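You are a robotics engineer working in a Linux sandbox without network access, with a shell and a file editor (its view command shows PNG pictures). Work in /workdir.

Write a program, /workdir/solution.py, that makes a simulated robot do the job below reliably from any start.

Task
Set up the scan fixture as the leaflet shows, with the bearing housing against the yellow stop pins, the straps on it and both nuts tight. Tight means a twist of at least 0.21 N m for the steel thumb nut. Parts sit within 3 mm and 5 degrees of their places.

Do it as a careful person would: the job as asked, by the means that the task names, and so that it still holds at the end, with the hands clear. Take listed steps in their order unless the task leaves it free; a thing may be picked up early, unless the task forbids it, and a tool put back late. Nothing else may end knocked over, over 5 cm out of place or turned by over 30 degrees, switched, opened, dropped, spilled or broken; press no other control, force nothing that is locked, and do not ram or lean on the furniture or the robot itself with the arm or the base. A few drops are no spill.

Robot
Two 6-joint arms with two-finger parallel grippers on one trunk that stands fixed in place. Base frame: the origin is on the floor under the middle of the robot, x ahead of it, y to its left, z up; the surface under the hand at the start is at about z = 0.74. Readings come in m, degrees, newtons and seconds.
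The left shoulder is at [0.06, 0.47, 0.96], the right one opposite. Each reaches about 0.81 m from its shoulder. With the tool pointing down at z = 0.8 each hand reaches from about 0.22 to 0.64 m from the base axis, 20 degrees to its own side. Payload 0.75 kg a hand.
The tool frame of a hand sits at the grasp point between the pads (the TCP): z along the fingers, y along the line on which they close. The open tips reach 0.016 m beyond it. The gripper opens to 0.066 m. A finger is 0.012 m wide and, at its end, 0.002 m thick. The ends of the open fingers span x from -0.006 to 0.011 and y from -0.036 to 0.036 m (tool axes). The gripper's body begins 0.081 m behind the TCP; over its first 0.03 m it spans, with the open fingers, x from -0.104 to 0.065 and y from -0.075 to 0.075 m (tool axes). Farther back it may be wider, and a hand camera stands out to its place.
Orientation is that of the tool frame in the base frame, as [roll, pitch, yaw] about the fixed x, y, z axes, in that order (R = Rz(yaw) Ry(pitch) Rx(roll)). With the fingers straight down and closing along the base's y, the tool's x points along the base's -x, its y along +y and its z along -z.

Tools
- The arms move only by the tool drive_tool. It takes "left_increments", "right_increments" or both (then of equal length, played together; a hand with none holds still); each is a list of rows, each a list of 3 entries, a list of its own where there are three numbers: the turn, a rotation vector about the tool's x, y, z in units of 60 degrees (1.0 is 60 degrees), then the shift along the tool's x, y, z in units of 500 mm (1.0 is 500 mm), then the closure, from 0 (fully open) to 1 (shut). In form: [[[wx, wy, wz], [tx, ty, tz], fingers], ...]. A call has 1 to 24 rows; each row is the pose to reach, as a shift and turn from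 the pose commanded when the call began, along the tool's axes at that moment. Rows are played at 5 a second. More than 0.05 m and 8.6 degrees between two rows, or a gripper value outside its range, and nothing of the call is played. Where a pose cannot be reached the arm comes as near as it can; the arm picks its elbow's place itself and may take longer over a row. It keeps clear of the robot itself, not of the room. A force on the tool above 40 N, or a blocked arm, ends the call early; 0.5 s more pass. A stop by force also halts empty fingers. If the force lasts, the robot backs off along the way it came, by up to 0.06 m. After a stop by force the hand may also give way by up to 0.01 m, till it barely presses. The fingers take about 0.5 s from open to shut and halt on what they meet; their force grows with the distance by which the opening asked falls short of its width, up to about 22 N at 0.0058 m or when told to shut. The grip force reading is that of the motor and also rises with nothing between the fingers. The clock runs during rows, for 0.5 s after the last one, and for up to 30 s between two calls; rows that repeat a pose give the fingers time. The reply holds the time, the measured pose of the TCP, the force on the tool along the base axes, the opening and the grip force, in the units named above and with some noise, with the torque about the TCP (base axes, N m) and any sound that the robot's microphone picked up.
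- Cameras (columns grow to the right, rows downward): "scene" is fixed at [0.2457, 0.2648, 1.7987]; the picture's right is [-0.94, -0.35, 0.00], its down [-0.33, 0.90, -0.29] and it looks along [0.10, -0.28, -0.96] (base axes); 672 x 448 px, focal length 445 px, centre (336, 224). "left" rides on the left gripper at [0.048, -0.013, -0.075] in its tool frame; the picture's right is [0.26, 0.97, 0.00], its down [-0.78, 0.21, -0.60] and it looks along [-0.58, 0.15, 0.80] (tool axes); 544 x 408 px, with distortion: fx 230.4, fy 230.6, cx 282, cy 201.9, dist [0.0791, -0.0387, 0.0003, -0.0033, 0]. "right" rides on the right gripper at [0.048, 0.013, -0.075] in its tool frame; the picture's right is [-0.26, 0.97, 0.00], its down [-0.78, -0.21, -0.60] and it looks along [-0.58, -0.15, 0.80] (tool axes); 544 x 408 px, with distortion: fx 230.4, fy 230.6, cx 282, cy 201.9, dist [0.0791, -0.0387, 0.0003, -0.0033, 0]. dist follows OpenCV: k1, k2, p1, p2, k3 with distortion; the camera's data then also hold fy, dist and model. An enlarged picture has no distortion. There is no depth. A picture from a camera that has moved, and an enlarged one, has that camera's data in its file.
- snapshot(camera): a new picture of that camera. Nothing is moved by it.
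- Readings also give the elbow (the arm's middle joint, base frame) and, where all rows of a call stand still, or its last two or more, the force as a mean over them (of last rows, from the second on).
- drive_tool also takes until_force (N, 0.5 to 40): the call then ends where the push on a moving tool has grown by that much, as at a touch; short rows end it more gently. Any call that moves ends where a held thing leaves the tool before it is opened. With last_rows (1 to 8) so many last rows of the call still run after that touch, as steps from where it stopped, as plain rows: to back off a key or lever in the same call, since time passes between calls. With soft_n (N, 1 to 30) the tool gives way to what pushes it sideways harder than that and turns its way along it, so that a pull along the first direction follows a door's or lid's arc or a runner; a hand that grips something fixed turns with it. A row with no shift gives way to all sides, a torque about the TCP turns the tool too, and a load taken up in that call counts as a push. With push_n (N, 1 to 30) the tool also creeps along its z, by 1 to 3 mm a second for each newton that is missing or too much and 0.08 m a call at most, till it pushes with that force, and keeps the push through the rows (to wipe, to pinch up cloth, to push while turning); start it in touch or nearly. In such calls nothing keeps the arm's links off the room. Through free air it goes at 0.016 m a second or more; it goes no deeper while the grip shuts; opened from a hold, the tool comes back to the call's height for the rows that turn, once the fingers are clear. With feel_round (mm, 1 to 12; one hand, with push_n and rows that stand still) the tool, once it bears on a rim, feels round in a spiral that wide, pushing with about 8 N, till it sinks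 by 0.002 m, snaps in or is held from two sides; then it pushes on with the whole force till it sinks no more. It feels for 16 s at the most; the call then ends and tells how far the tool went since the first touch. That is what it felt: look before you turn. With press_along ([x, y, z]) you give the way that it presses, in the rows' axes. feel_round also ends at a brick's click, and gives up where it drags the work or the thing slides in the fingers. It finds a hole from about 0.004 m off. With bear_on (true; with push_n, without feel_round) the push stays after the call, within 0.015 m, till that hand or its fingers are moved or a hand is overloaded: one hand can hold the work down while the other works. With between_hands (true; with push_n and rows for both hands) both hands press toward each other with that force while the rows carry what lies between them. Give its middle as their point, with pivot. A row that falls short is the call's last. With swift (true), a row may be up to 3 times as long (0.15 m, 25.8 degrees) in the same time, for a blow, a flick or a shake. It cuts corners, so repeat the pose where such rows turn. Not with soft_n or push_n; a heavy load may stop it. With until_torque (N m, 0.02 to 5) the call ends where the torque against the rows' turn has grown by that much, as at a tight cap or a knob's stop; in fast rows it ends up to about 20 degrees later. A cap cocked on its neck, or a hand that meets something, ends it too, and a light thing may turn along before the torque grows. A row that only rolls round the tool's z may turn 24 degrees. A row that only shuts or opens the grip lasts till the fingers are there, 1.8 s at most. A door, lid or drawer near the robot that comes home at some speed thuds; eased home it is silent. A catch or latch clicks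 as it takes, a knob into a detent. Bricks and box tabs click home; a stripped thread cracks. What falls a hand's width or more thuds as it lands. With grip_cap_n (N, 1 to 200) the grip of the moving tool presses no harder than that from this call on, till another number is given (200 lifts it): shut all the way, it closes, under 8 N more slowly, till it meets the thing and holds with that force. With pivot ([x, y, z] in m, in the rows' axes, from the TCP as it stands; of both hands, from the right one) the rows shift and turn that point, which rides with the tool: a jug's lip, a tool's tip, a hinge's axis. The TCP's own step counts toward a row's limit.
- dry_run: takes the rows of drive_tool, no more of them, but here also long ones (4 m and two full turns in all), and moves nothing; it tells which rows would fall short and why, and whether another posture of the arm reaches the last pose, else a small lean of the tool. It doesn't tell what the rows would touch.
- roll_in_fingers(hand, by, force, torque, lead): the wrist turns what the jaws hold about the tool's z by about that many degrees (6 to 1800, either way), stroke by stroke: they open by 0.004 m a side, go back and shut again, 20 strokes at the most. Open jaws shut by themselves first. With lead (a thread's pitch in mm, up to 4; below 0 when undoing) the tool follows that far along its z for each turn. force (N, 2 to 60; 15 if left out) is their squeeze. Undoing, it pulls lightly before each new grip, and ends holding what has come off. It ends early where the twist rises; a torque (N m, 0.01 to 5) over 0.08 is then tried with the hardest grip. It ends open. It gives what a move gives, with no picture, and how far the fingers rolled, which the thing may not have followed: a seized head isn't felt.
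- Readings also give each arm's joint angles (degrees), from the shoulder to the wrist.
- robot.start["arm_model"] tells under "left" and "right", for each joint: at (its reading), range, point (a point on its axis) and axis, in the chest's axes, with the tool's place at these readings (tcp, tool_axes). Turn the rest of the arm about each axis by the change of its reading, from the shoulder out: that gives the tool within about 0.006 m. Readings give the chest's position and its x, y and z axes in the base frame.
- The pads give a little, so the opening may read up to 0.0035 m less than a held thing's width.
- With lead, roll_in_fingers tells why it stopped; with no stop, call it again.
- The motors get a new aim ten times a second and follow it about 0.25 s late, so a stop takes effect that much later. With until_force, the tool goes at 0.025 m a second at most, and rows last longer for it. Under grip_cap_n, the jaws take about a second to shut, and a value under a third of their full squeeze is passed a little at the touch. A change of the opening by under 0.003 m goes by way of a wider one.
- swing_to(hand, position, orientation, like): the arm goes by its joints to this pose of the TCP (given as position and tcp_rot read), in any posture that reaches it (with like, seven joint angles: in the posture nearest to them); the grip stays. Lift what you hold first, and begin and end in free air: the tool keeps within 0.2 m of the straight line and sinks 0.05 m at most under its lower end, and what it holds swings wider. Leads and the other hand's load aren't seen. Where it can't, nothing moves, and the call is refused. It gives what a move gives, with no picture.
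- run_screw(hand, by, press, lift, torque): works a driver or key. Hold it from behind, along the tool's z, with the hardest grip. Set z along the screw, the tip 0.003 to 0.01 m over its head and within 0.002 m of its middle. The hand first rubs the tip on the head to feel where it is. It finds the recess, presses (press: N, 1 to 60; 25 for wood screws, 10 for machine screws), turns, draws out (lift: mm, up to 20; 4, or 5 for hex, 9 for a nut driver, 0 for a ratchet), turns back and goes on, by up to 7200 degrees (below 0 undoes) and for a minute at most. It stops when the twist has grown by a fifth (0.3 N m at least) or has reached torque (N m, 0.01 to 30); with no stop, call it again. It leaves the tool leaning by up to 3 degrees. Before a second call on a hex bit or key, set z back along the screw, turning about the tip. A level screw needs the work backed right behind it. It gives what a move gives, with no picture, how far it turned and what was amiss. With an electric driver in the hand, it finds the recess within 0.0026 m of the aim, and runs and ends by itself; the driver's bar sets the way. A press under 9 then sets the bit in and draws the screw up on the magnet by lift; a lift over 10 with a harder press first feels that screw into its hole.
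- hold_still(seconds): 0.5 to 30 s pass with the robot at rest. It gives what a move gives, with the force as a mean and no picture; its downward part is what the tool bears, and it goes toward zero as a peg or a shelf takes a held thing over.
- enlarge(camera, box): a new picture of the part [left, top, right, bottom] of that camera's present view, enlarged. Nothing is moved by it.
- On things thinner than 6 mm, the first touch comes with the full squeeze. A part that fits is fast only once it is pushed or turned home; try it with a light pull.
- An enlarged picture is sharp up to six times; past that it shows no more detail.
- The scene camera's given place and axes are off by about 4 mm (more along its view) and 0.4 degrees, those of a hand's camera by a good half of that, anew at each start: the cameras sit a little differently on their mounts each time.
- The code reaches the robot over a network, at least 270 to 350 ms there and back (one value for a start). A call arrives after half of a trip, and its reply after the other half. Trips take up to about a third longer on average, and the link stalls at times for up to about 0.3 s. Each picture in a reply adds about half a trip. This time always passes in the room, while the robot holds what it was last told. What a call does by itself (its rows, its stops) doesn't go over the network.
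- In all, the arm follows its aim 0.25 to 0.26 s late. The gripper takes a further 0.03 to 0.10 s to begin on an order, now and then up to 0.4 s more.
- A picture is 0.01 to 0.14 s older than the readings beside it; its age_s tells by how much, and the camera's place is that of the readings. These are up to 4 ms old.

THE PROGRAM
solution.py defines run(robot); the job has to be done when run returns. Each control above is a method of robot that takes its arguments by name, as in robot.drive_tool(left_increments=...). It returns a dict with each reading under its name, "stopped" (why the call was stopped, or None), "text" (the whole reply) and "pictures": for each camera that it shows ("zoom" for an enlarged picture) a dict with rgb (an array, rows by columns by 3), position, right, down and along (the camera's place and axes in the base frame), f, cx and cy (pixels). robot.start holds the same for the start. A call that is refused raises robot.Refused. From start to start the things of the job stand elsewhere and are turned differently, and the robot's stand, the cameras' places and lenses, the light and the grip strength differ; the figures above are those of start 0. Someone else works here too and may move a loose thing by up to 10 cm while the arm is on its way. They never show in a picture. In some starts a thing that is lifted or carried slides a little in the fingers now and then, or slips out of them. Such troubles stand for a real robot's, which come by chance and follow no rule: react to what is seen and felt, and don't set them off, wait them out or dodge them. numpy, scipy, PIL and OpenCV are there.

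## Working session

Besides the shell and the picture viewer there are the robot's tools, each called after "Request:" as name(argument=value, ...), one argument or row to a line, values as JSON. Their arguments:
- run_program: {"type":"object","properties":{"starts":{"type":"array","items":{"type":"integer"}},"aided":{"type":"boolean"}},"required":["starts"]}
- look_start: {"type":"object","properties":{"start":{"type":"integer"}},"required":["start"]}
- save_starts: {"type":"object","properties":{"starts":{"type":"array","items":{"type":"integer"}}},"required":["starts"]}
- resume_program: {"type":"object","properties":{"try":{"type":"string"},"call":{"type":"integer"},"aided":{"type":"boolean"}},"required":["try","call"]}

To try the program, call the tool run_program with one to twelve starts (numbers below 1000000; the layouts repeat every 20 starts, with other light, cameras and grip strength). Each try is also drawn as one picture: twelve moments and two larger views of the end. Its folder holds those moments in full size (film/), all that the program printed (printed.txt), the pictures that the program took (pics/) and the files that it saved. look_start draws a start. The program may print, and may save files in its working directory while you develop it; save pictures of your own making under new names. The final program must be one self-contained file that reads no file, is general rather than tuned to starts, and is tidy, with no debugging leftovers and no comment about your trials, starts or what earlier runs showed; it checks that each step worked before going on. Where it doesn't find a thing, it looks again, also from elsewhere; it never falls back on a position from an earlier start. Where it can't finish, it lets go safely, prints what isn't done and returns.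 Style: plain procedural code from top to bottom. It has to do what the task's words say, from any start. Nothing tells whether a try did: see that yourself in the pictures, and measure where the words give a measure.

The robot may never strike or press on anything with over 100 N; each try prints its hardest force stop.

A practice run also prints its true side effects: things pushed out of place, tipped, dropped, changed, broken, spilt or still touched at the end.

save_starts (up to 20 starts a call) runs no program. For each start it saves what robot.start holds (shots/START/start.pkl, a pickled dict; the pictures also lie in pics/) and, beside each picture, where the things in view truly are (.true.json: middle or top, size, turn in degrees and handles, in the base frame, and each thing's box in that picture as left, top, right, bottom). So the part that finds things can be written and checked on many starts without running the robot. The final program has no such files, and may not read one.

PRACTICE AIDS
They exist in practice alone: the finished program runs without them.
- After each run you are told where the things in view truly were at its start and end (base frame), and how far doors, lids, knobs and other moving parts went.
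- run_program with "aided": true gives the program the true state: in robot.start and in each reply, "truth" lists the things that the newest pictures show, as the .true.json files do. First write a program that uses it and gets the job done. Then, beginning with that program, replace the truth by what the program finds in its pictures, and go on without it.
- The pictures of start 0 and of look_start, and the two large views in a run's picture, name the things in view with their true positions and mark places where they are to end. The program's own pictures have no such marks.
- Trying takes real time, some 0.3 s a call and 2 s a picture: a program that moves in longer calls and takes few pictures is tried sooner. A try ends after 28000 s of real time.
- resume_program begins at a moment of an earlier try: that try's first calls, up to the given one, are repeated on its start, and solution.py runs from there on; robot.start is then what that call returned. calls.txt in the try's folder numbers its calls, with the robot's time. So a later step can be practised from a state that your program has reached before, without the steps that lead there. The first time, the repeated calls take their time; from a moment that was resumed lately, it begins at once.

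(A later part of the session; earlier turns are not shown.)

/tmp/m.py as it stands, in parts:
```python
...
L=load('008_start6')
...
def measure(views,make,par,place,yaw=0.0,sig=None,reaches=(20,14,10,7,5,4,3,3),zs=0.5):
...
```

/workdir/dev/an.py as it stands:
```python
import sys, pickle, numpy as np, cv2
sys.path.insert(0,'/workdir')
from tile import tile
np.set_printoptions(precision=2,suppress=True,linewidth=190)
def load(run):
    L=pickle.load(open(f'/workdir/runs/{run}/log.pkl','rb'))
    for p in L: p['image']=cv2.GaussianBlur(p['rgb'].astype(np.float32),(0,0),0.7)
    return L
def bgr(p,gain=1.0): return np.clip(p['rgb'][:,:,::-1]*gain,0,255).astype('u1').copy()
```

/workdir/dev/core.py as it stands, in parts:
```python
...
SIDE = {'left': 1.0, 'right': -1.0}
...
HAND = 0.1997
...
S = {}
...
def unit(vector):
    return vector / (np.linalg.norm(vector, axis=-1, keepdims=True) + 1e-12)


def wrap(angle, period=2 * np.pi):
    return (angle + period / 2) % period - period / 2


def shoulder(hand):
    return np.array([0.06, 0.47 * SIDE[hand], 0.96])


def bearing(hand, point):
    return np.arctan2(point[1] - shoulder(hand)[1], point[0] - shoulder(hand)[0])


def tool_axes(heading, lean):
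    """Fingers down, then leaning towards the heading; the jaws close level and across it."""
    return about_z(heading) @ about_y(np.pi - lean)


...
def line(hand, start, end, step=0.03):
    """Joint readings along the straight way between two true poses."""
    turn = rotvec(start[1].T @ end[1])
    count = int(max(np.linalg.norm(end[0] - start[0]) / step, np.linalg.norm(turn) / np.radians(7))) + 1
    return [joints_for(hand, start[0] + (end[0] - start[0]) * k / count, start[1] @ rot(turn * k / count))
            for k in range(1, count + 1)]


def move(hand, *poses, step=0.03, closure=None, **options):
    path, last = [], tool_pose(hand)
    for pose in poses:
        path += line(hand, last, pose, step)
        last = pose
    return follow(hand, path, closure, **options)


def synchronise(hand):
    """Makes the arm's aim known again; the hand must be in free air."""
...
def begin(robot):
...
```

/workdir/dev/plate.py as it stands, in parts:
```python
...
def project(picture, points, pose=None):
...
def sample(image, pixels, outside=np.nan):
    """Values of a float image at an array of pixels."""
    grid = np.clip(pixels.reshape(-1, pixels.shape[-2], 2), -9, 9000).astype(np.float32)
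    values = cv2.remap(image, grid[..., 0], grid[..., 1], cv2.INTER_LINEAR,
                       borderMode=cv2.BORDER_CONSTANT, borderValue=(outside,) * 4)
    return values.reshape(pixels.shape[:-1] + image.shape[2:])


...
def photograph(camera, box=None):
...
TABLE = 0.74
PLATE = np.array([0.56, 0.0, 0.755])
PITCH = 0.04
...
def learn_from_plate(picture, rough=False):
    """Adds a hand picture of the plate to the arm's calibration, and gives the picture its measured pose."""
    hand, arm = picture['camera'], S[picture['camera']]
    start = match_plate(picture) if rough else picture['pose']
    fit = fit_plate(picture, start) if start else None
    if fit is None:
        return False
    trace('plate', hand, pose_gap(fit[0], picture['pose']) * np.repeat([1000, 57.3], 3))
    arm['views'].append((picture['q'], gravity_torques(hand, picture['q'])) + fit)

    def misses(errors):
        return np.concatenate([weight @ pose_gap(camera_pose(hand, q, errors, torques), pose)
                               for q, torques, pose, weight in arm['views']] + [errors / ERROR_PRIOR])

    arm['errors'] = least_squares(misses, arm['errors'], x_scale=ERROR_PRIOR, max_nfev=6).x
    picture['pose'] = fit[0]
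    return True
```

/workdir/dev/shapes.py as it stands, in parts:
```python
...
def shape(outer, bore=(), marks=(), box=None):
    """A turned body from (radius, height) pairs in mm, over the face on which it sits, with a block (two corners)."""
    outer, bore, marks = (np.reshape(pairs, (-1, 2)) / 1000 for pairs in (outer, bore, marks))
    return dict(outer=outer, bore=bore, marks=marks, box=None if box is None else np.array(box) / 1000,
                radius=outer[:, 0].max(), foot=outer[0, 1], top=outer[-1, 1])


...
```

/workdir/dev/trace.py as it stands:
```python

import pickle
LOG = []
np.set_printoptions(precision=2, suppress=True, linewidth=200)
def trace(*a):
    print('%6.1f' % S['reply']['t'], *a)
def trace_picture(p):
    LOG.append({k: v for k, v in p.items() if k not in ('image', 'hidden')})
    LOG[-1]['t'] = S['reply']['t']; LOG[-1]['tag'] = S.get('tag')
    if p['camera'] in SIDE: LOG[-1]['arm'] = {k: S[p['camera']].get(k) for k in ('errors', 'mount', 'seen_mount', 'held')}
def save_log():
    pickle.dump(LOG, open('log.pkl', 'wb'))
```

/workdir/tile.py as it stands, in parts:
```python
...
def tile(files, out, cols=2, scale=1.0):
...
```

View /tmp/t.png

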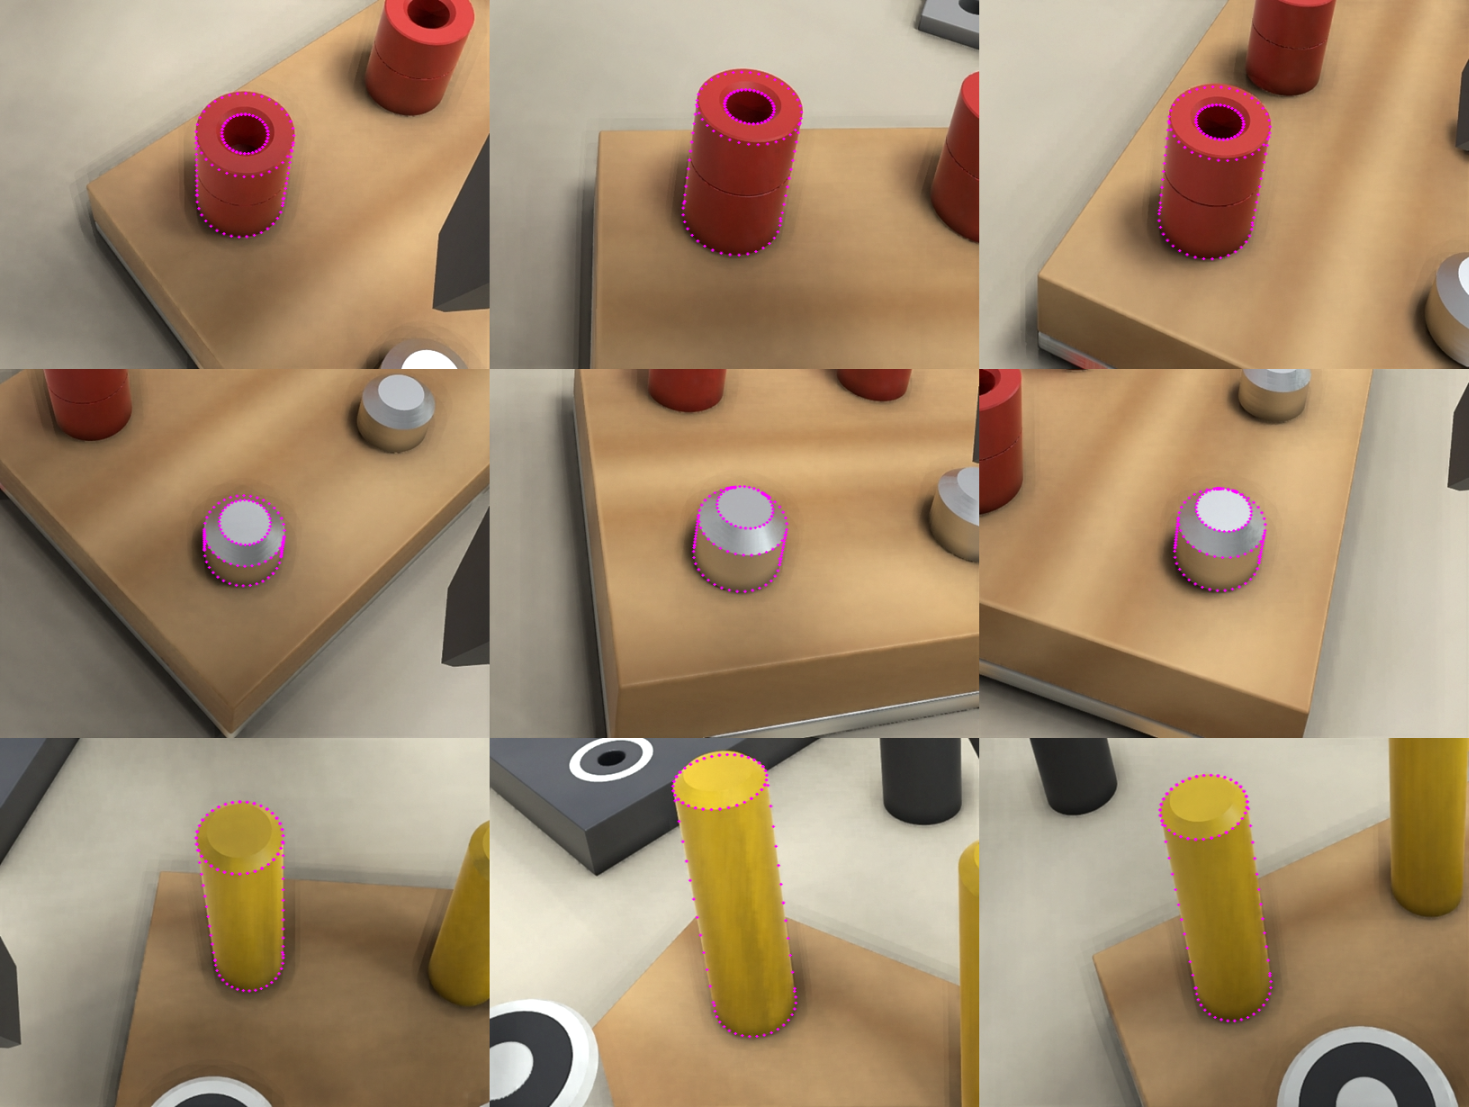

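```bash
cd /workdir && cat > /tmp/a.py <<'E'
exec(open('/tmp/m.py').read())
V=lambda *i:[L[k] for k in i]
import json,collections
D=collections.defaultdict(set)
for s in range(20):
    for t in json.load(open(f'/workdir/shots/{s}/pics/000_scene.true.json'))['things']: D[t['name']].add((tuple(t['size']),tuple(t['foot_top_z'])))
for k in D: print(k,D[k])
ims=[]
print('post'); ims+=measure(V(61,63,65),lambda s,a,r,h,c,m,n:shape([(s,0),(s,a),(r,a),(r,h-c),(r-c,h)],marks=[(m,h),(n,h)]),[8,22,12,37,1,4,9],(0.409,-0.282,0.760))[1:2]
print('sleeve'); ims+=measure(V(67,69,71),lambda r,h,b:shape([(r,0),(r,h)],[(b,0),(b,h-1.5),(b+1.5,h)]),[11,44,4.3],(0.608,-0.183,0.738),zs=2)[1:2]
print('strap'); ims+=measure(V(73,75,77),lambda r,h,b,w,l,t:shape([(r,0),(r,h)],[(b,0),(b,h-1.5),(b+1.5,h)],box=[(0,-w,0),(l,w,t)]),[12,10,4.3,9,50,10],(0.678+0.0071,-0.212+0.0176,0.738),-112,zs=2)[:2]
print('nut'); ims+=measure(V(79,81,83),lambda r,h,b:shape([(r,0),(r,h)],[(b,0),(b,h)]),[12,12,4.3],(0.542,-0.297,0.74),zs=3,reaches=(40,30,20,14,10,7,5,4,3,3))[::2]
print('stud'); ims+=measure(V(85,87,89),lambda r,h,c,m:shape([(r,0),(r,h-c),(r-c,h)],marks=[(r,m)]),[4,70,1,45],(0.52,-0.1,0.755),zs=0.01)[1:2]
print('housing'); ims+=measure(V(31,33,35),lambda r,h,b,w,l,t:shape([(r,t),(r,h)],[(b,0),(b,h)],box=[(-w,-l,0),(w,l,t)]),[22.5,40,16,72,72,5],(0.645,0.239,0.738),-88,zs=2)[:2]
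tile(ims,'/tmp/t.png',3,0.9)
E
python /tmp/a.py
```

```text
red standoff {((0.018, 0.018, 0.037), (0.75, 0.787))}
rest button {((0.016, 0.016, 0.021), (0.752, 0.773))}
yellow stop pin {((0.015, 0.015, 0.063), (0.75, 0.813))}
white target post {((0.024, 0.024, 0.049), (0.75, 0.799))}
bearing housing {((0.144, 0.144, 0.04), (0.74, 0.78))}
clamp sleeve {((0.022, 0.022, 0.044), (0.74, 0.784))}
green clamp strap {((0.062, 0.024, 0.01), (0.74, 0.75))}
post
place [ 408.96 -281.8   760.3     1.79] shifts [-0.08  0.06 -0.03  0.05  0.19  0.15  0.03 -0.25  0.07] 
   par [ 8.05 22.6  12.06 37.73  3.09  3.84  8.97] inl 0.95
sleeve
place [ 608.36 -182.56  739.6     1.87] shifts [-0.11  0.02 -0.04  0.29  0.16  0.24 -0.18 -0.17 -0.14] 
   par [10.94 43.    2.98] inl 0.73
strap
place [ 685.56 -193.8   739.38 -113.  ] shifts [-0.03  0.01 -0.09  0.28  0.15  0.13 -0.25 -0.16  0.02] 
   par [11.98  8.8   3.05  8.66 49.6   8.66] inl 0.68
nut
place [ 544.72 -297.48  745.18   -0.24] shifts [-0.2  -0.92 -0.18  0.03  0.4   0.18  0.19  0.51  0.09] 
   par [11.38  6.1   4.9 ] inl 0.61
stud
place [520.31 -99.94 755.    -0.22] shifts [ 0.06 -0.    0.02 -0.04  0.14  0.14 -0.01 -0.14 -0.1 ] 
   par [ 4.   68.96  1.01 43.38] inl 0.86
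housing
place [644.93 238.71 739.42 -88.37] shifts [-0.05 -0.03 -0.05 -0.13  0.12  0.07  0.18 -0.09  0.03] 
   par [21.51 41.07 15.96 72.   71.91  5.2 ] inl 0.9
```

View /tmp/t.png

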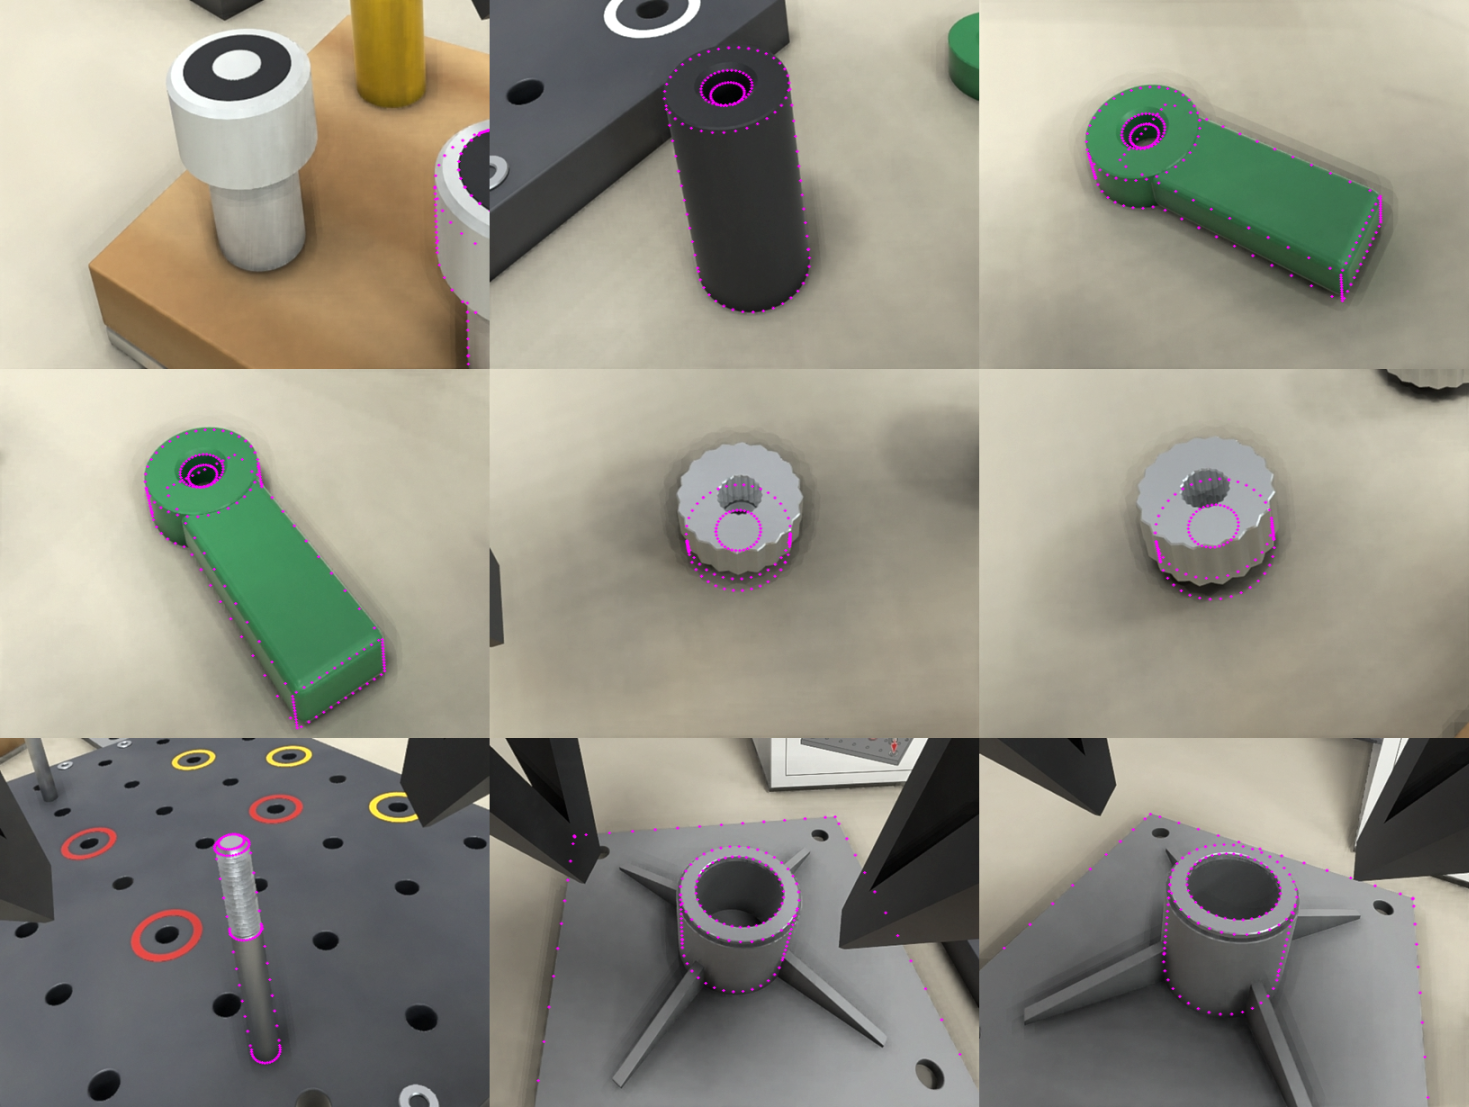

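```bash
cd /workdir && cat > /tmp/a.py <<'E'
exec(open('/tmp/m.py').read())
V=lambda *i:[L[k] for k in i]
ims=[]; R=(5,4,3,3,2.5,2.5)
print('standoff'); ims+=measure(V(19,21,23),lambda r,h,b,c,d:shape([(r,0),(r,h)],[(b,10),(b,h-d),(c,h)]),[9,25,4.3,5.8,1.0],(0.461,0.32415,0.7602),reaches=R)[1:2]
print('pin'); ims+=measure(V(55,57,59),lambda r,h,b,c:shape([(r,0),(r,h-c),(b,h)]),[7.6,51.5,5.8,2],(0.4459,-0.223,0.7601),reaches=R)[1:2]
print('post'); ims+=measure(V(61,63,65),lambda s,a,r,h,c,d,m,n:shape([(s,0),(s,a),(r,a),(r,h-c),(r-d,h)],marks=[(m,h),(n,h)]),[8,22.6,12,37.7,1,1,3.9,9],(0.397,-0.235,0.7602),reaches=(10,7)+R)[1:2]
print('sleeve'); ims+=measure(V(67,69,71),lambda r,h,b,c,d:shape([(r,0),(r,h)],[(b,0),(b,h-d),(c,h)]),[11,43.5,4.3,5.8,1],(0.60836,-0.18256,0.7394),zs=1,reaches=R)[1:2]
print('strap'); ims+=measure(V(73,75,77),lambda r,h,b,c,d,w,l,t:shape([(r,0),(r,h)],[(b,0),(b,h-d),(c,h)],box=[(9,-w,0),(l,w,t)]),[12,9.5,4.3,5.6,1,9,50,9],(0.68556,-0.1938,0.7394),-113,zs=1,reaches=R)[1:2]
print('nut'); ims+=measure(V(79,81,83),lambda r,h,b,a:shape([(8,0),(8,a),(r,a),(r,h)],[(b,0),(b,h)]),[12,16,4.3,6],(0.542,-0.297,0.7394),zs=0.1,reaches=(30,20,14,10,7,5,4,3,3))
print('housing'); ims+=measure(V(31,33,35),lambda r,h,b,w,l,t,s,c:shape([(r,t),(r,h-c),(s,h-c),(s,h)],[(b,0),(b,h)],box=[(-w,-l,0),(w,l,t)]),[22,41,16,72,72,5,21,1.5],(0.64493,0.23871,0.7394),-88.4,zs=1,reaches=R)[1:2]
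tile([cv2.resize(i[40:370,90:454],None,fx=1.4,fy=1.4,interpolation=cv2.INTER_CUBIC) for i in ims],'/tmp/t.png',3,1)
E
python /tmp/a.py
```

```text
standoff
place [460.92 324.17 760.35   0.08] shifts [-0.23  0.24 -0.16  0.07 -0.09  0.13  0.16 -0.15  0.13] 
   par [ 8.91 25.61  4.22  5.29  0.88] inl 0.9
pin
place [ 445.83 -223.07  760.25   -0.01] shifts [-0.09  0.06  0.07  0.1   0.06  0.29 -0.   -0.12 -0.26] 
   par [ 7.69 51.66  5.7   2.05] inl 0.95
post
place [ 397.31 -235.11  760.43    0.  ] shifts [-0.13  0.02  0.1   0.1   0.2   0.07  0.03 -0.23 -0.02] 
   par [ 8.03 22.57 12.02 37.76  1.12  0.98  4.06  8.95] inl 0.95
sleeve
place [ 608.28 -182.6   739.68   -1.19] shifts [-0.1   0.02 -0.08  0.3   0.1   0.27 -0.21 -0.12 -0.15] 
   par [10.93 43.68  4.49  5.65  0.68] inl 0.91
strap
place [ 685.62 -193.75  739.37 -112.98] shifts [-0.03  0.03 -0.1   0.27  0.18  0.14 -0.24 -0.22 -0.04] 
   par [11.99  9.47  4.55  5.63  0.79  8.78 49.7   8.43] inl 0.87
nut
place [ 547.51 -297.33  739.4     0.02] shifts [ 0.4  -0.77  0.13 -0.34  0.28 -0.07 -0.03  0.49 -0.09] 
   par [12.81  9.16  4.79  8.66] inl 0.53
housing
place [644.85 238.71 739.49 -88.37] shifts [-0.05 -0.   -0.05 -0.2   0.07  0.08  0.26 -0.07 -0.01] 
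   par [21.49 41.11 15.95 71.97 71.91  5.22 21.48  0.04] inl 0.94
```

View /tmp/t.png

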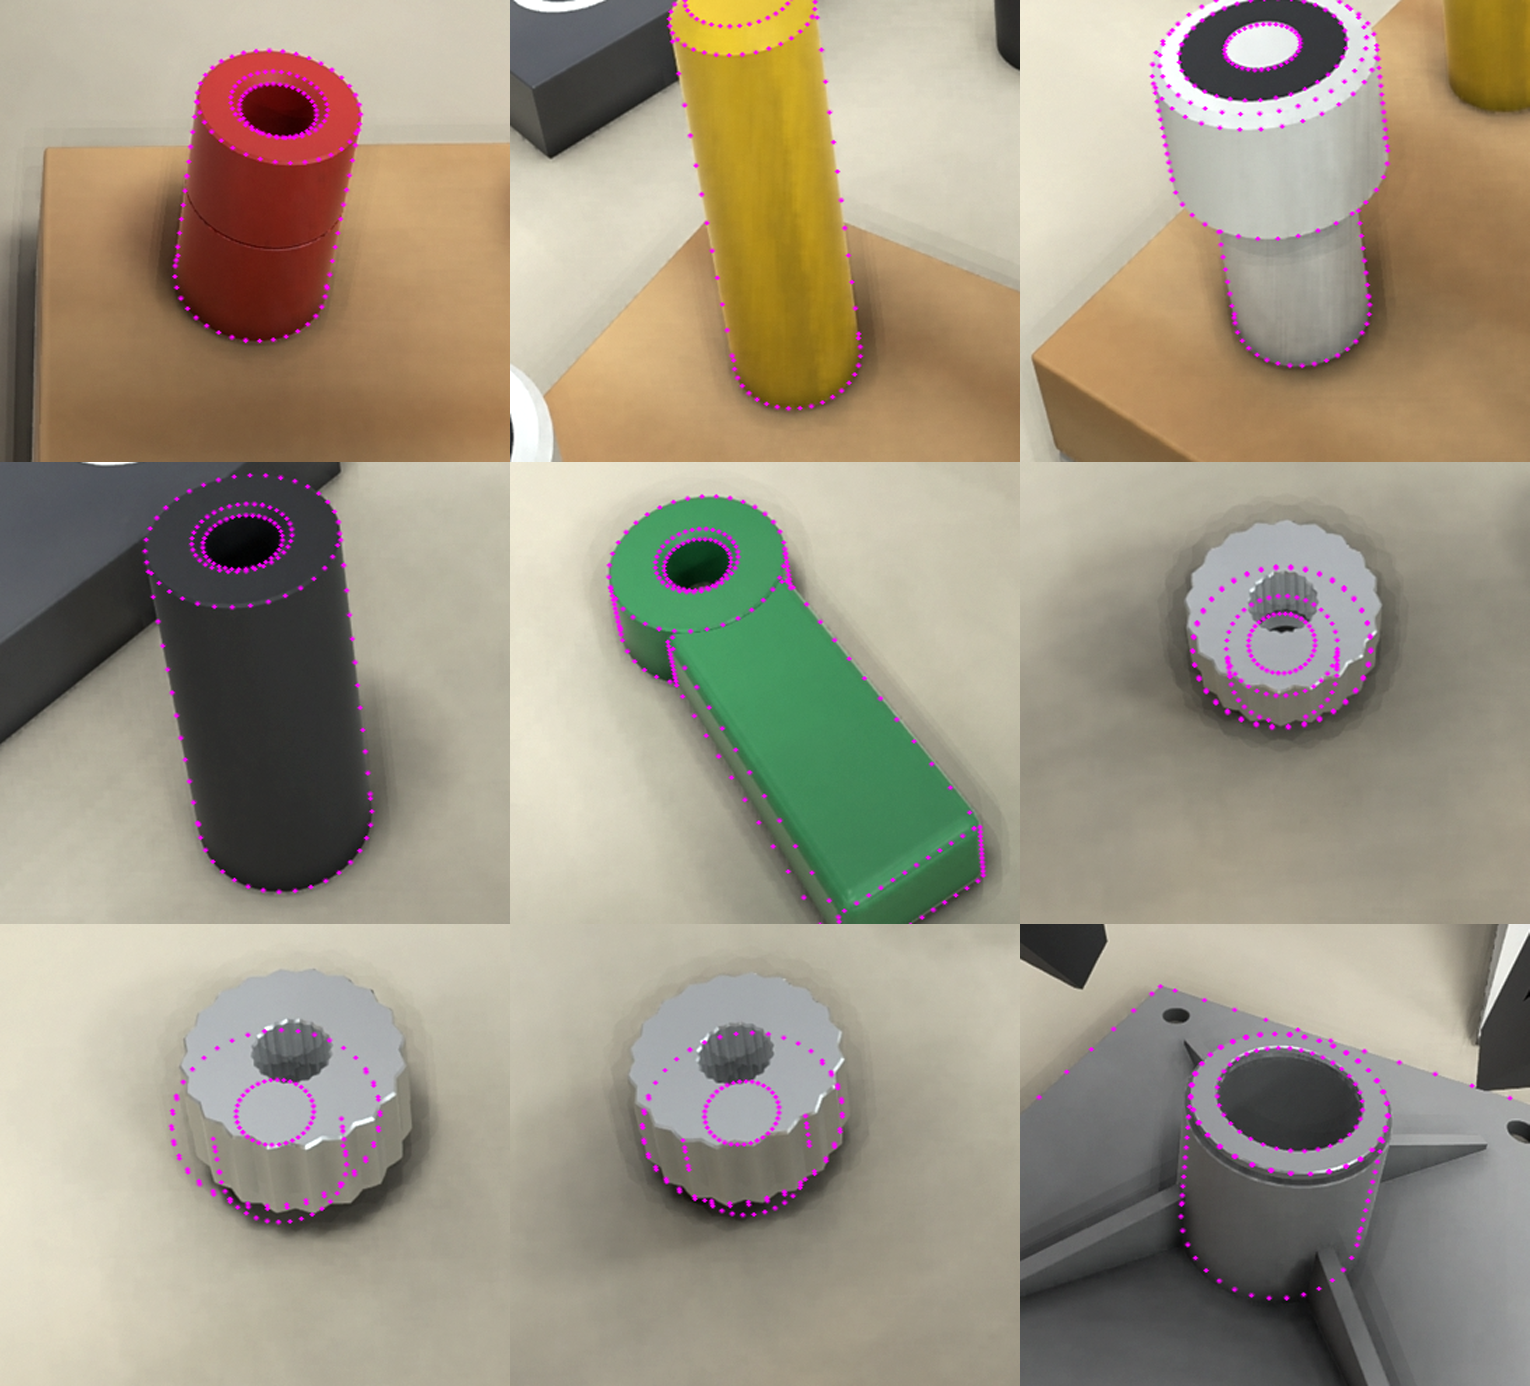

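```bash
cd /workdir && cat > /tmp/a.py <<'E'
exec(open('/tmp/m.py').read())
V=lambda *i:[L[k] for k in i]
px=[(265.1,270.4),(244.4,279),(292.3,277.6)]
f=least_squares(lambda x:np.concatenate([project(p,x)-u for p,u in zip(V(79,81,83),px)]),[0.54,-0.3,0.755]); print(f.x*1000,f.fun)
h=f.x[2]*1000-739.4
ims=measure(V(79,81,83),lambda r,h,b,a:shape([(8,0),(8,a),(r,a),(r,h)],[(b,0),(b,h)]),[12.5,h,4.3,h-10],(f.x[0],f.x[1],0.7394),zs=0.1,reaches=(8,7,5,4,3,3))
ims+=[bgr(L[i])[::-1,::-1].copy() for i in (68,70,86)]
tile([cv2.resize(i[40:370,90:454],None,fx=1.3,fy=1.3,interpolation=cv2.INTER_CUBIC) for i in ims[:3]],'/tmp/t.png',3,1)
tile([bgr(L[i],1.5) for i in (42,46,50,6,10,14)],'/tmp/t2.png',3,0.9)
E
python /tmp/a.py
```

```text
[ 550.81 -298.19  755.6 ] [ 0.35 -0.59 -0.02 -0.91  0.67  1.27]
place [ 550.02 -298.36  739.38   -2.03] shifts [ 0.13 -0.01  0.09  0.11 -0.34 -0.06 -0.24  0.35 -0.3 ] 
   par [13.4  17.21  4.69  6.58] inl 0.62
```

View /tmp/t.png

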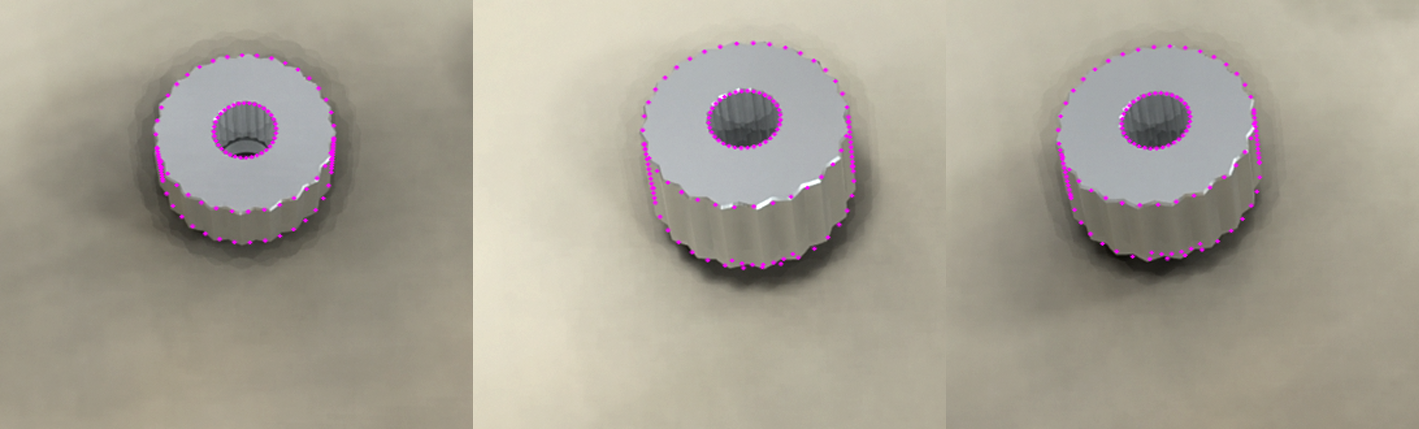

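View /tmp/t2.png

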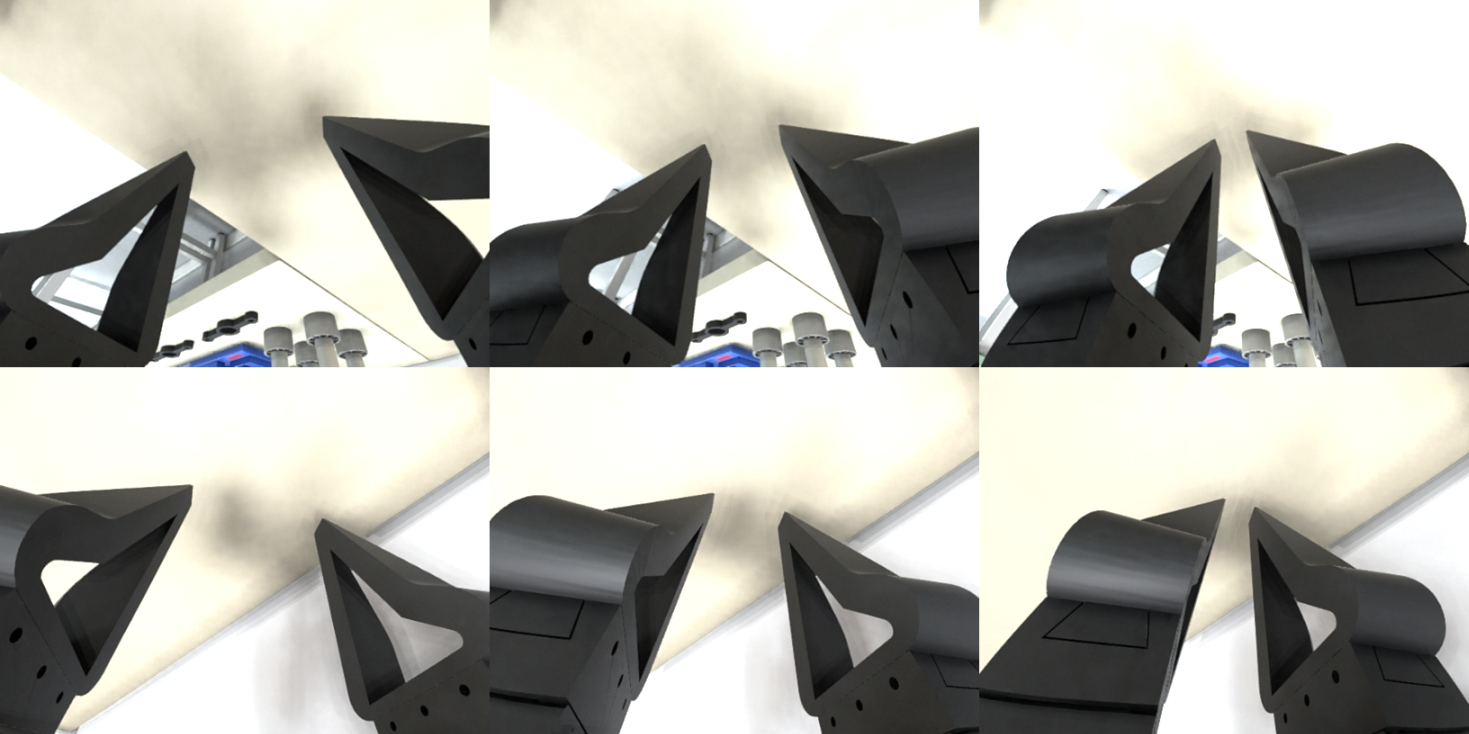

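```bash
cd /workdir && cat > /tmp/a.py <<'E'
exec(open('/tmp/m.py').read())
ims=[]
for i,sg in ((46,-1),(10,1)):
    p=L[i]; m=p['arm']['mount']; o=p['opening']/2*sg
    x,z=np.meshgrid(np.arange(-50,50,0.2),np.arange(-85,25,0.2))
    P=np.stack([x,0*x+o*1000,z],-1)/1000
    im=np.clip(sample(p['image'],project(p,P,m),0)*2.2,0,255).astype('u1')[:,:,::-1].copy()
    for k in range(-50,50,10): cv2.line(im,((k+50)*5,0),((k+50)*5,550),(0,0,255),1); cv2.putText(im,str(k),((k+50)*5+2,545),0,0.4,(255,0,0),1)
    for k in range(-80,25,10): cv2.line(im,(0,(k+85)*5),(500,(k+85)*5),(0,0,255),1); cv2.putText(im,str(k),(2,(k+85)*5-2),0,0.4,(255,0,0),1)
    ims.append(im)
p=L[42]; m=p['arm']['mount']
y,z=np.meshgrid(np.arange(-10,60,0.2),np.arange(-85,25,0.2))
P=np.stack([np.interp(z,[-45,-30,-20,16],[24,24,17,8]),y+33,z],-1)/1000
im=np.clip(sample(p['image'],project(p,P,m),0)*2.2,0,255).astype('u1')[:,:,::-1].copy()
for k in range(-10,60,10): cv2.line(im,((k+10)*5,0),((k+10)*5,550),(0,0,255),1); cv2.putText(im,str(k),((k+10)*5+2,545),0,0.4,(255,0,0),1)
for k in range(-80,25,10): cv2.line(im,(0,(k+85)*5),(500,(k+85)*5),(0,0,255),1)
tile(ims+[im],'/tmp/t.png',3,1)
E
python /tmp/a.py
```

```text
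(no output)
```

View /tmp/t.png

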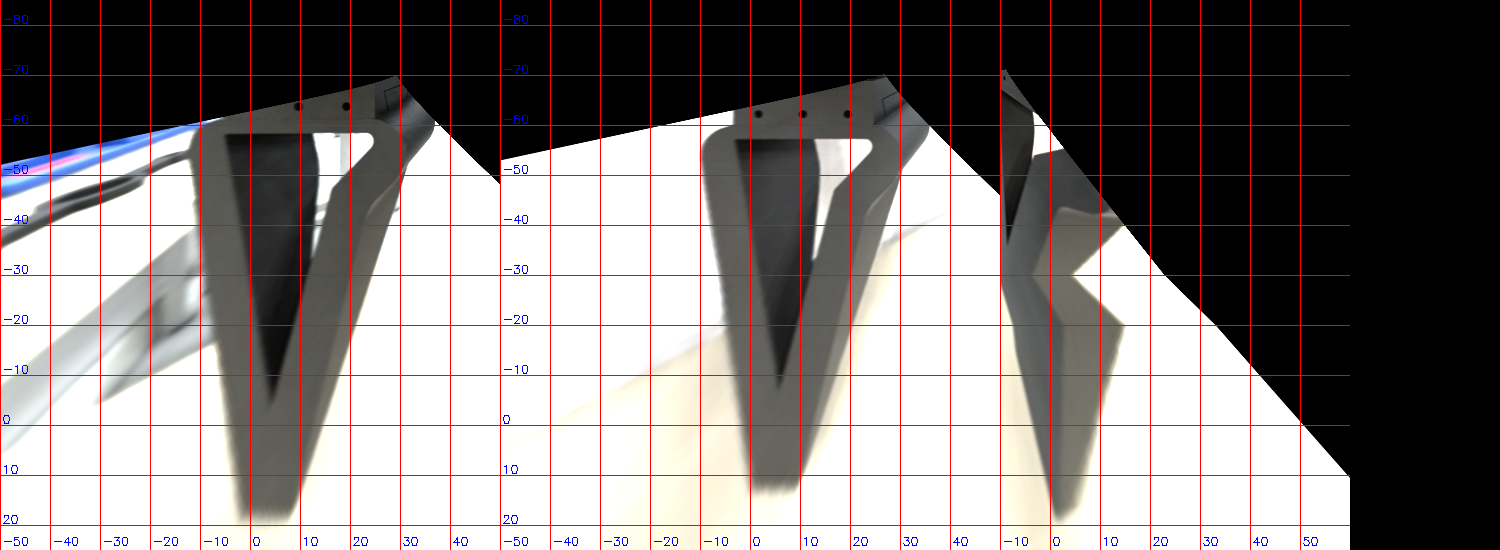

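```bash
cd /workdir && cat > /tmp/a.py <<'E'
exec(open('/tmp/m.py').read())
import json
def lean(h,p,hd):
    for l in range(0,70):
        if np.linalg.norm(p-tool_axes(hd,np.radians(l))[:,2]*(HAND+0.012)-shoulder(h))<0.6: return l
    return 99
for s in range(20):
    T=json.load(open(f'/workdir/shots/{s}/pics/000_scene.true.json'))['things']
    out=''
    for t in T:
        p=np.array(t['centre'])
        if 'strap' in t['name']:
            b=bearing('right',p); d=wrap(np.radians(t['yaw'])-b,np.pi)
            out+=f" strap {p[:2]} yaw {t['yaw']:.0f} r {np.linalg.norm((p-shoulder('right'))[:2]):.3f} d {np.degrees(d):4.0f} lean "+' '.join('%2d'%lean('right',p,b+np.sign(d)*max(abs(d)-np.radians(k),0)) for k in (0,20,40,90))
        if 'housing' in t['name']:
            b=bearing('left',p); out+=f" hous {p[:2]} yaw {t['yaw']:.0f} b {np.degrees(b):.0f} lean {lean('left',p+[0,0,0.01],b)}"
        if 'sleeve' in t['name']: out+=f" slv {p[:2]} lean {lean('right',p,bearing('right',p))}"
    print(s,out)
print(pickle.load(open('/workdir/shots/0/start.pkl','rb'))['arm_model']['right'])
E
python /tmp/a.py
```

```text
0  hous [0.6  0.29] yaw -69 b -18 lean 0 slv [ 0.54 -0.21] lean 0 strap [ 0.62 -0.21] yaw -98 r 0.616 d   57 lean  9  6  5  5
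1  hous [0.64 0.29] yaw -82 b -17 lean 3 slv [ 0.59 -0.21] lean 0 strap [ 0.65 -0.23] yaw -105 r 0.637 d   53 lean 19 13 11 11
2  hous [0.63 0.33] yaw -101 b -14 lean 0 slv [ 0.61 -0.2 ] lean 5 strap [ 0.55 -0.21] yaw -122 r 0.548 d   30 lean  0  0  0  0
3  hous [0.6  0.29] yaw -77 b -19 lean 0 slv [ 0.7  -0.14] lean 34 strap [ 0.7  -0.22] yaw -106 r 0.692 d   53 lean 99 33 27 26
4  hous [0.57 0.26] yaw -96 b -23 lean 0 slv [ 0.58 -0.2 ] lean 0 strap [ 0.65 -0.21] yaw -96 r 0.649 d   60 lean 35 19 15 14
5  hous [0.62 0.31] yaw -58 b -16 lean 0 slv [ 0.55 -0.18] lean 0 strap [ 0.67 -0.2 ] yaw -125 r 0.669 d   31 lean 24 20 20 20
6  hous [0.64 0.24] yaw -88 b -22 lean 8 slv [ 0.61 -0.18] lean 5 strap [ 0.68 -0.21] yaw -112 r 0.668 d   45 lean 30 22 19 19
7  hous [0.62 0.29] yaw -103 b -18 lean 0 slv [ 0.58 -0.22] lean 0 strap [ 0.65 -0.23] yaw -117 r 0.636 d   41 lean 14 11 10 10
8  hous [0.65 0.25] yaw -90 b -21 lean 10 slv [ 0.58 -0.19] lean 0 strap [ 0.58 -0.27] yaw -84 r 0.560 d   75 lean  0  0  0  0
9  hous [0.64 0.31] yaw -97 b -15 lean 1 slv [ 0.49 -0.22] lean 0 strap [ 0.63 -0.21] yaw -71 r 0.624 d   84 lean 99 17 10  7
10  hous [0.64 0.28] yaw -86 b -18 lean 2 slv [ 0.61 -0.21] lean 2 strap [ 0.68 -0.22] yaw -105 r 0.670 d   53 lean 40 24 20 20
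11  hous [0.61 0.3 ] yaw -81 b -17 lean 0 slv [ 0.55 -0.17] lean 0 strap [ 0.68 -0.23] yaw -102 r 0.670 d   57 lean 55 26 21 20
12  hous [0.66 0.27] yaw -90 b -19 lean 9 slv [ 0.58 -0.21] lean 0 strap [ 0.65 -0.21] yaw -77 r 0.643 d   79 lean 99 28 16 12
13  hous [0.6  0.27] yaw -66 b -20 lean 0 slv [ 0.56 -0.19] lean 0 strap [ 0.66 -0.22] yaw -96 r 0.648 d   61 lean 37 19 15 14
14  hous [0.63 0.3 ] yaw -96 b -16 lean 0 slv [ 0.58 -0.21] lean 0 strap [ 0.67 -0.2 ] yaw -99 r 0.665 d   57 lean 48 24 20 19
15  hous [0.65 0.32] yaw -90 b -15 lean 2 slv [ 0.57 -0.19] lean 0 strap [ 0.68 -0.21] yaw -103 r 0.668 d   54 lean 42 24 20 19 slv [ 0.61 -0.24] lean 0
16  hous [0.6 0.3] yaw -85 b -17 lean 0 slv [ 0.56 -0.22] lean 0 strap [ 0.62 -0.2 ] yaw -97 r 0.622 d   58 lean 12  8  7  7
17  hous [0.57 0.31] yaw -81 b -17 lean 0 slv [ 0.55 -0.25] lean 0 strap [ 0.64 -0.23] yaw -94 r 0.624 d   64 lean 17 10  8  7
18  hous [0.65 0.26] yaw -90 b -20 lean 8 slv [ 0.71 -0.2 ] lean 29 strap [ 0.58 -0.21] yaw -65 r 0.581 d   88 lean  0  0  0  0 slv [ 0.6  -0.29] lean 0
19  hous [0.61 0.25] yaw -100 b -21 lean 0 slv [ 0.58 -0.2 ] lean 0 strap [ 0.67 -0.22] yaw -90 r 0.660 d   68 lean 99 28 20 17
{'at': [38.81, 0.4, 0.0, 82.55, -0.05, 98.08, 38.64], 'range': [[-175.0, 175.0], [-104.0, 70.0], [0.0, 0.0], [2.0, 178.0], [-175.0, 175.0], [-105.0, 126.0], [-175.0, 175.0]], 'point': [[0.06, -0.47, -0.0481], [0.06, -0.47, 0.0], [0.06, -0.47, 0.0], [0.108, -0.4314, 0.2996], [0.2627, -0.307, 0.3241], [0.34, -0.2448, 0.3364], [0.3386, -0.246, 0.2317]], 'axis': [[0.0, 0.0, 1.0], [-0.6267, 0.7793, 0.0], [0.0, 0.0, 0.0], [-0.6267, 0.7793, 0.0], [0.7734, 0.622, 0.1227], [-0.6266, 0.7793, -0.0009], [-0.0135, -0.012, -0.9998]], 'slides': [False, False, False, False, False, False, False], 'tcp': [0.3374, -0.2472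, 0.1367], 'tool_axes': [[-0.9999, -0.0019, 0.0128], [-0.0021, 0.9999, -0.0119], [-0.0127, -0.012, -0.9998]]}
```

```bash
cd /workdir
sed -i 's/PLATE = np.array(\[0.56, 0.0, 0.755\])/PLATE = np.array([0.56, 0.0, 0.7556])/' dev/plate.py
cat > dev/e4.py <<'E'
def run(robot):
    try: main(robot)
    finally: save_log()
def view_pose(hand, spot, distance, turn=0.0, slope=np.radians(20)):
    """A tool pose from which the spot lies in the middle of the part of the picture that the fingers leave free."""
    mount = S[hand]['mount']
    ray = mount[1] @ unit(np.array([0, -0.4, 1]))
    heading = bearing(hand, spot) + turn
    while True:
        axes = tool_axes(heading + np.arctan2(ray[1], -ray[0]) * 0, slope - np.arctan2(-ray[0], ray[2]))
        place = spot - axes @ (mount[0] + ray * distance)
        if np.linalg.norm(place - axes[:, 2] * HAND - shoulder(hand)) < 0.595: return place, axes
        slope += 0.03
def main(robot):
    begin(robot)
    for h in SIDE:
        synchronise(h)
        move(h, (np.array([0.3, 0.42 * SIDE[h], 1.0]), tool_axes(0, 0)), step=0.045)
    for h in SIDE:
        s = SIDE[h]
        S['tag'] = 'cal'
        for x, y, z, da, lean in ((0.44, 0.12, 0.92, 0, 0), (0.50, 0.12, 0.89, -25, 3), (0.54, 0.03, 0.88, 0, 32), (0.60, 0.12, 0.88, -10, 28), (0.42, 0.03, 0.88, 40, 10), (0.45, 0.28, 0.90, -30, 10)):
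            p = np.array([x, y * s, z]); R = tool_axes(bearing(h, p) + np.radians(da) * s, np.radians(lean))
            move(h, (p, R))
            if not learn_from_plate(photograph(h), True): trace('no plate')
        S['tag'] = 'scan'
        for x, y in ((0.42, 0.25), (0.62, 0.28), (0.52, 0.42)):
            move(h, view_pose(h, np.array([x, y * s, 0.76]), 0.27))
            photograph(h); photograph(h, [20, 0, 312, 219]); photograph(h, [252, 0, 544, 219])
        move(h, (np.array([0.3, 0.42 * SIDE[h], 1.0]), tool_axes(0, 0)))
    photograph('scene')
E
cat > dev/build.sh <<'E'
#!/bin/sh
cd /workdir/dev && cat "$@" > ../solution.py && python -m py_compile ../solution.py
E
chmod +x dev/build.sh; sed -i "s/    trace('plate', hand/    if not rough: trace('plate', hand/" dev/plate.py; dev/build.sh core.py plate.py trace.py e4.py
```

```text
(no output)
```

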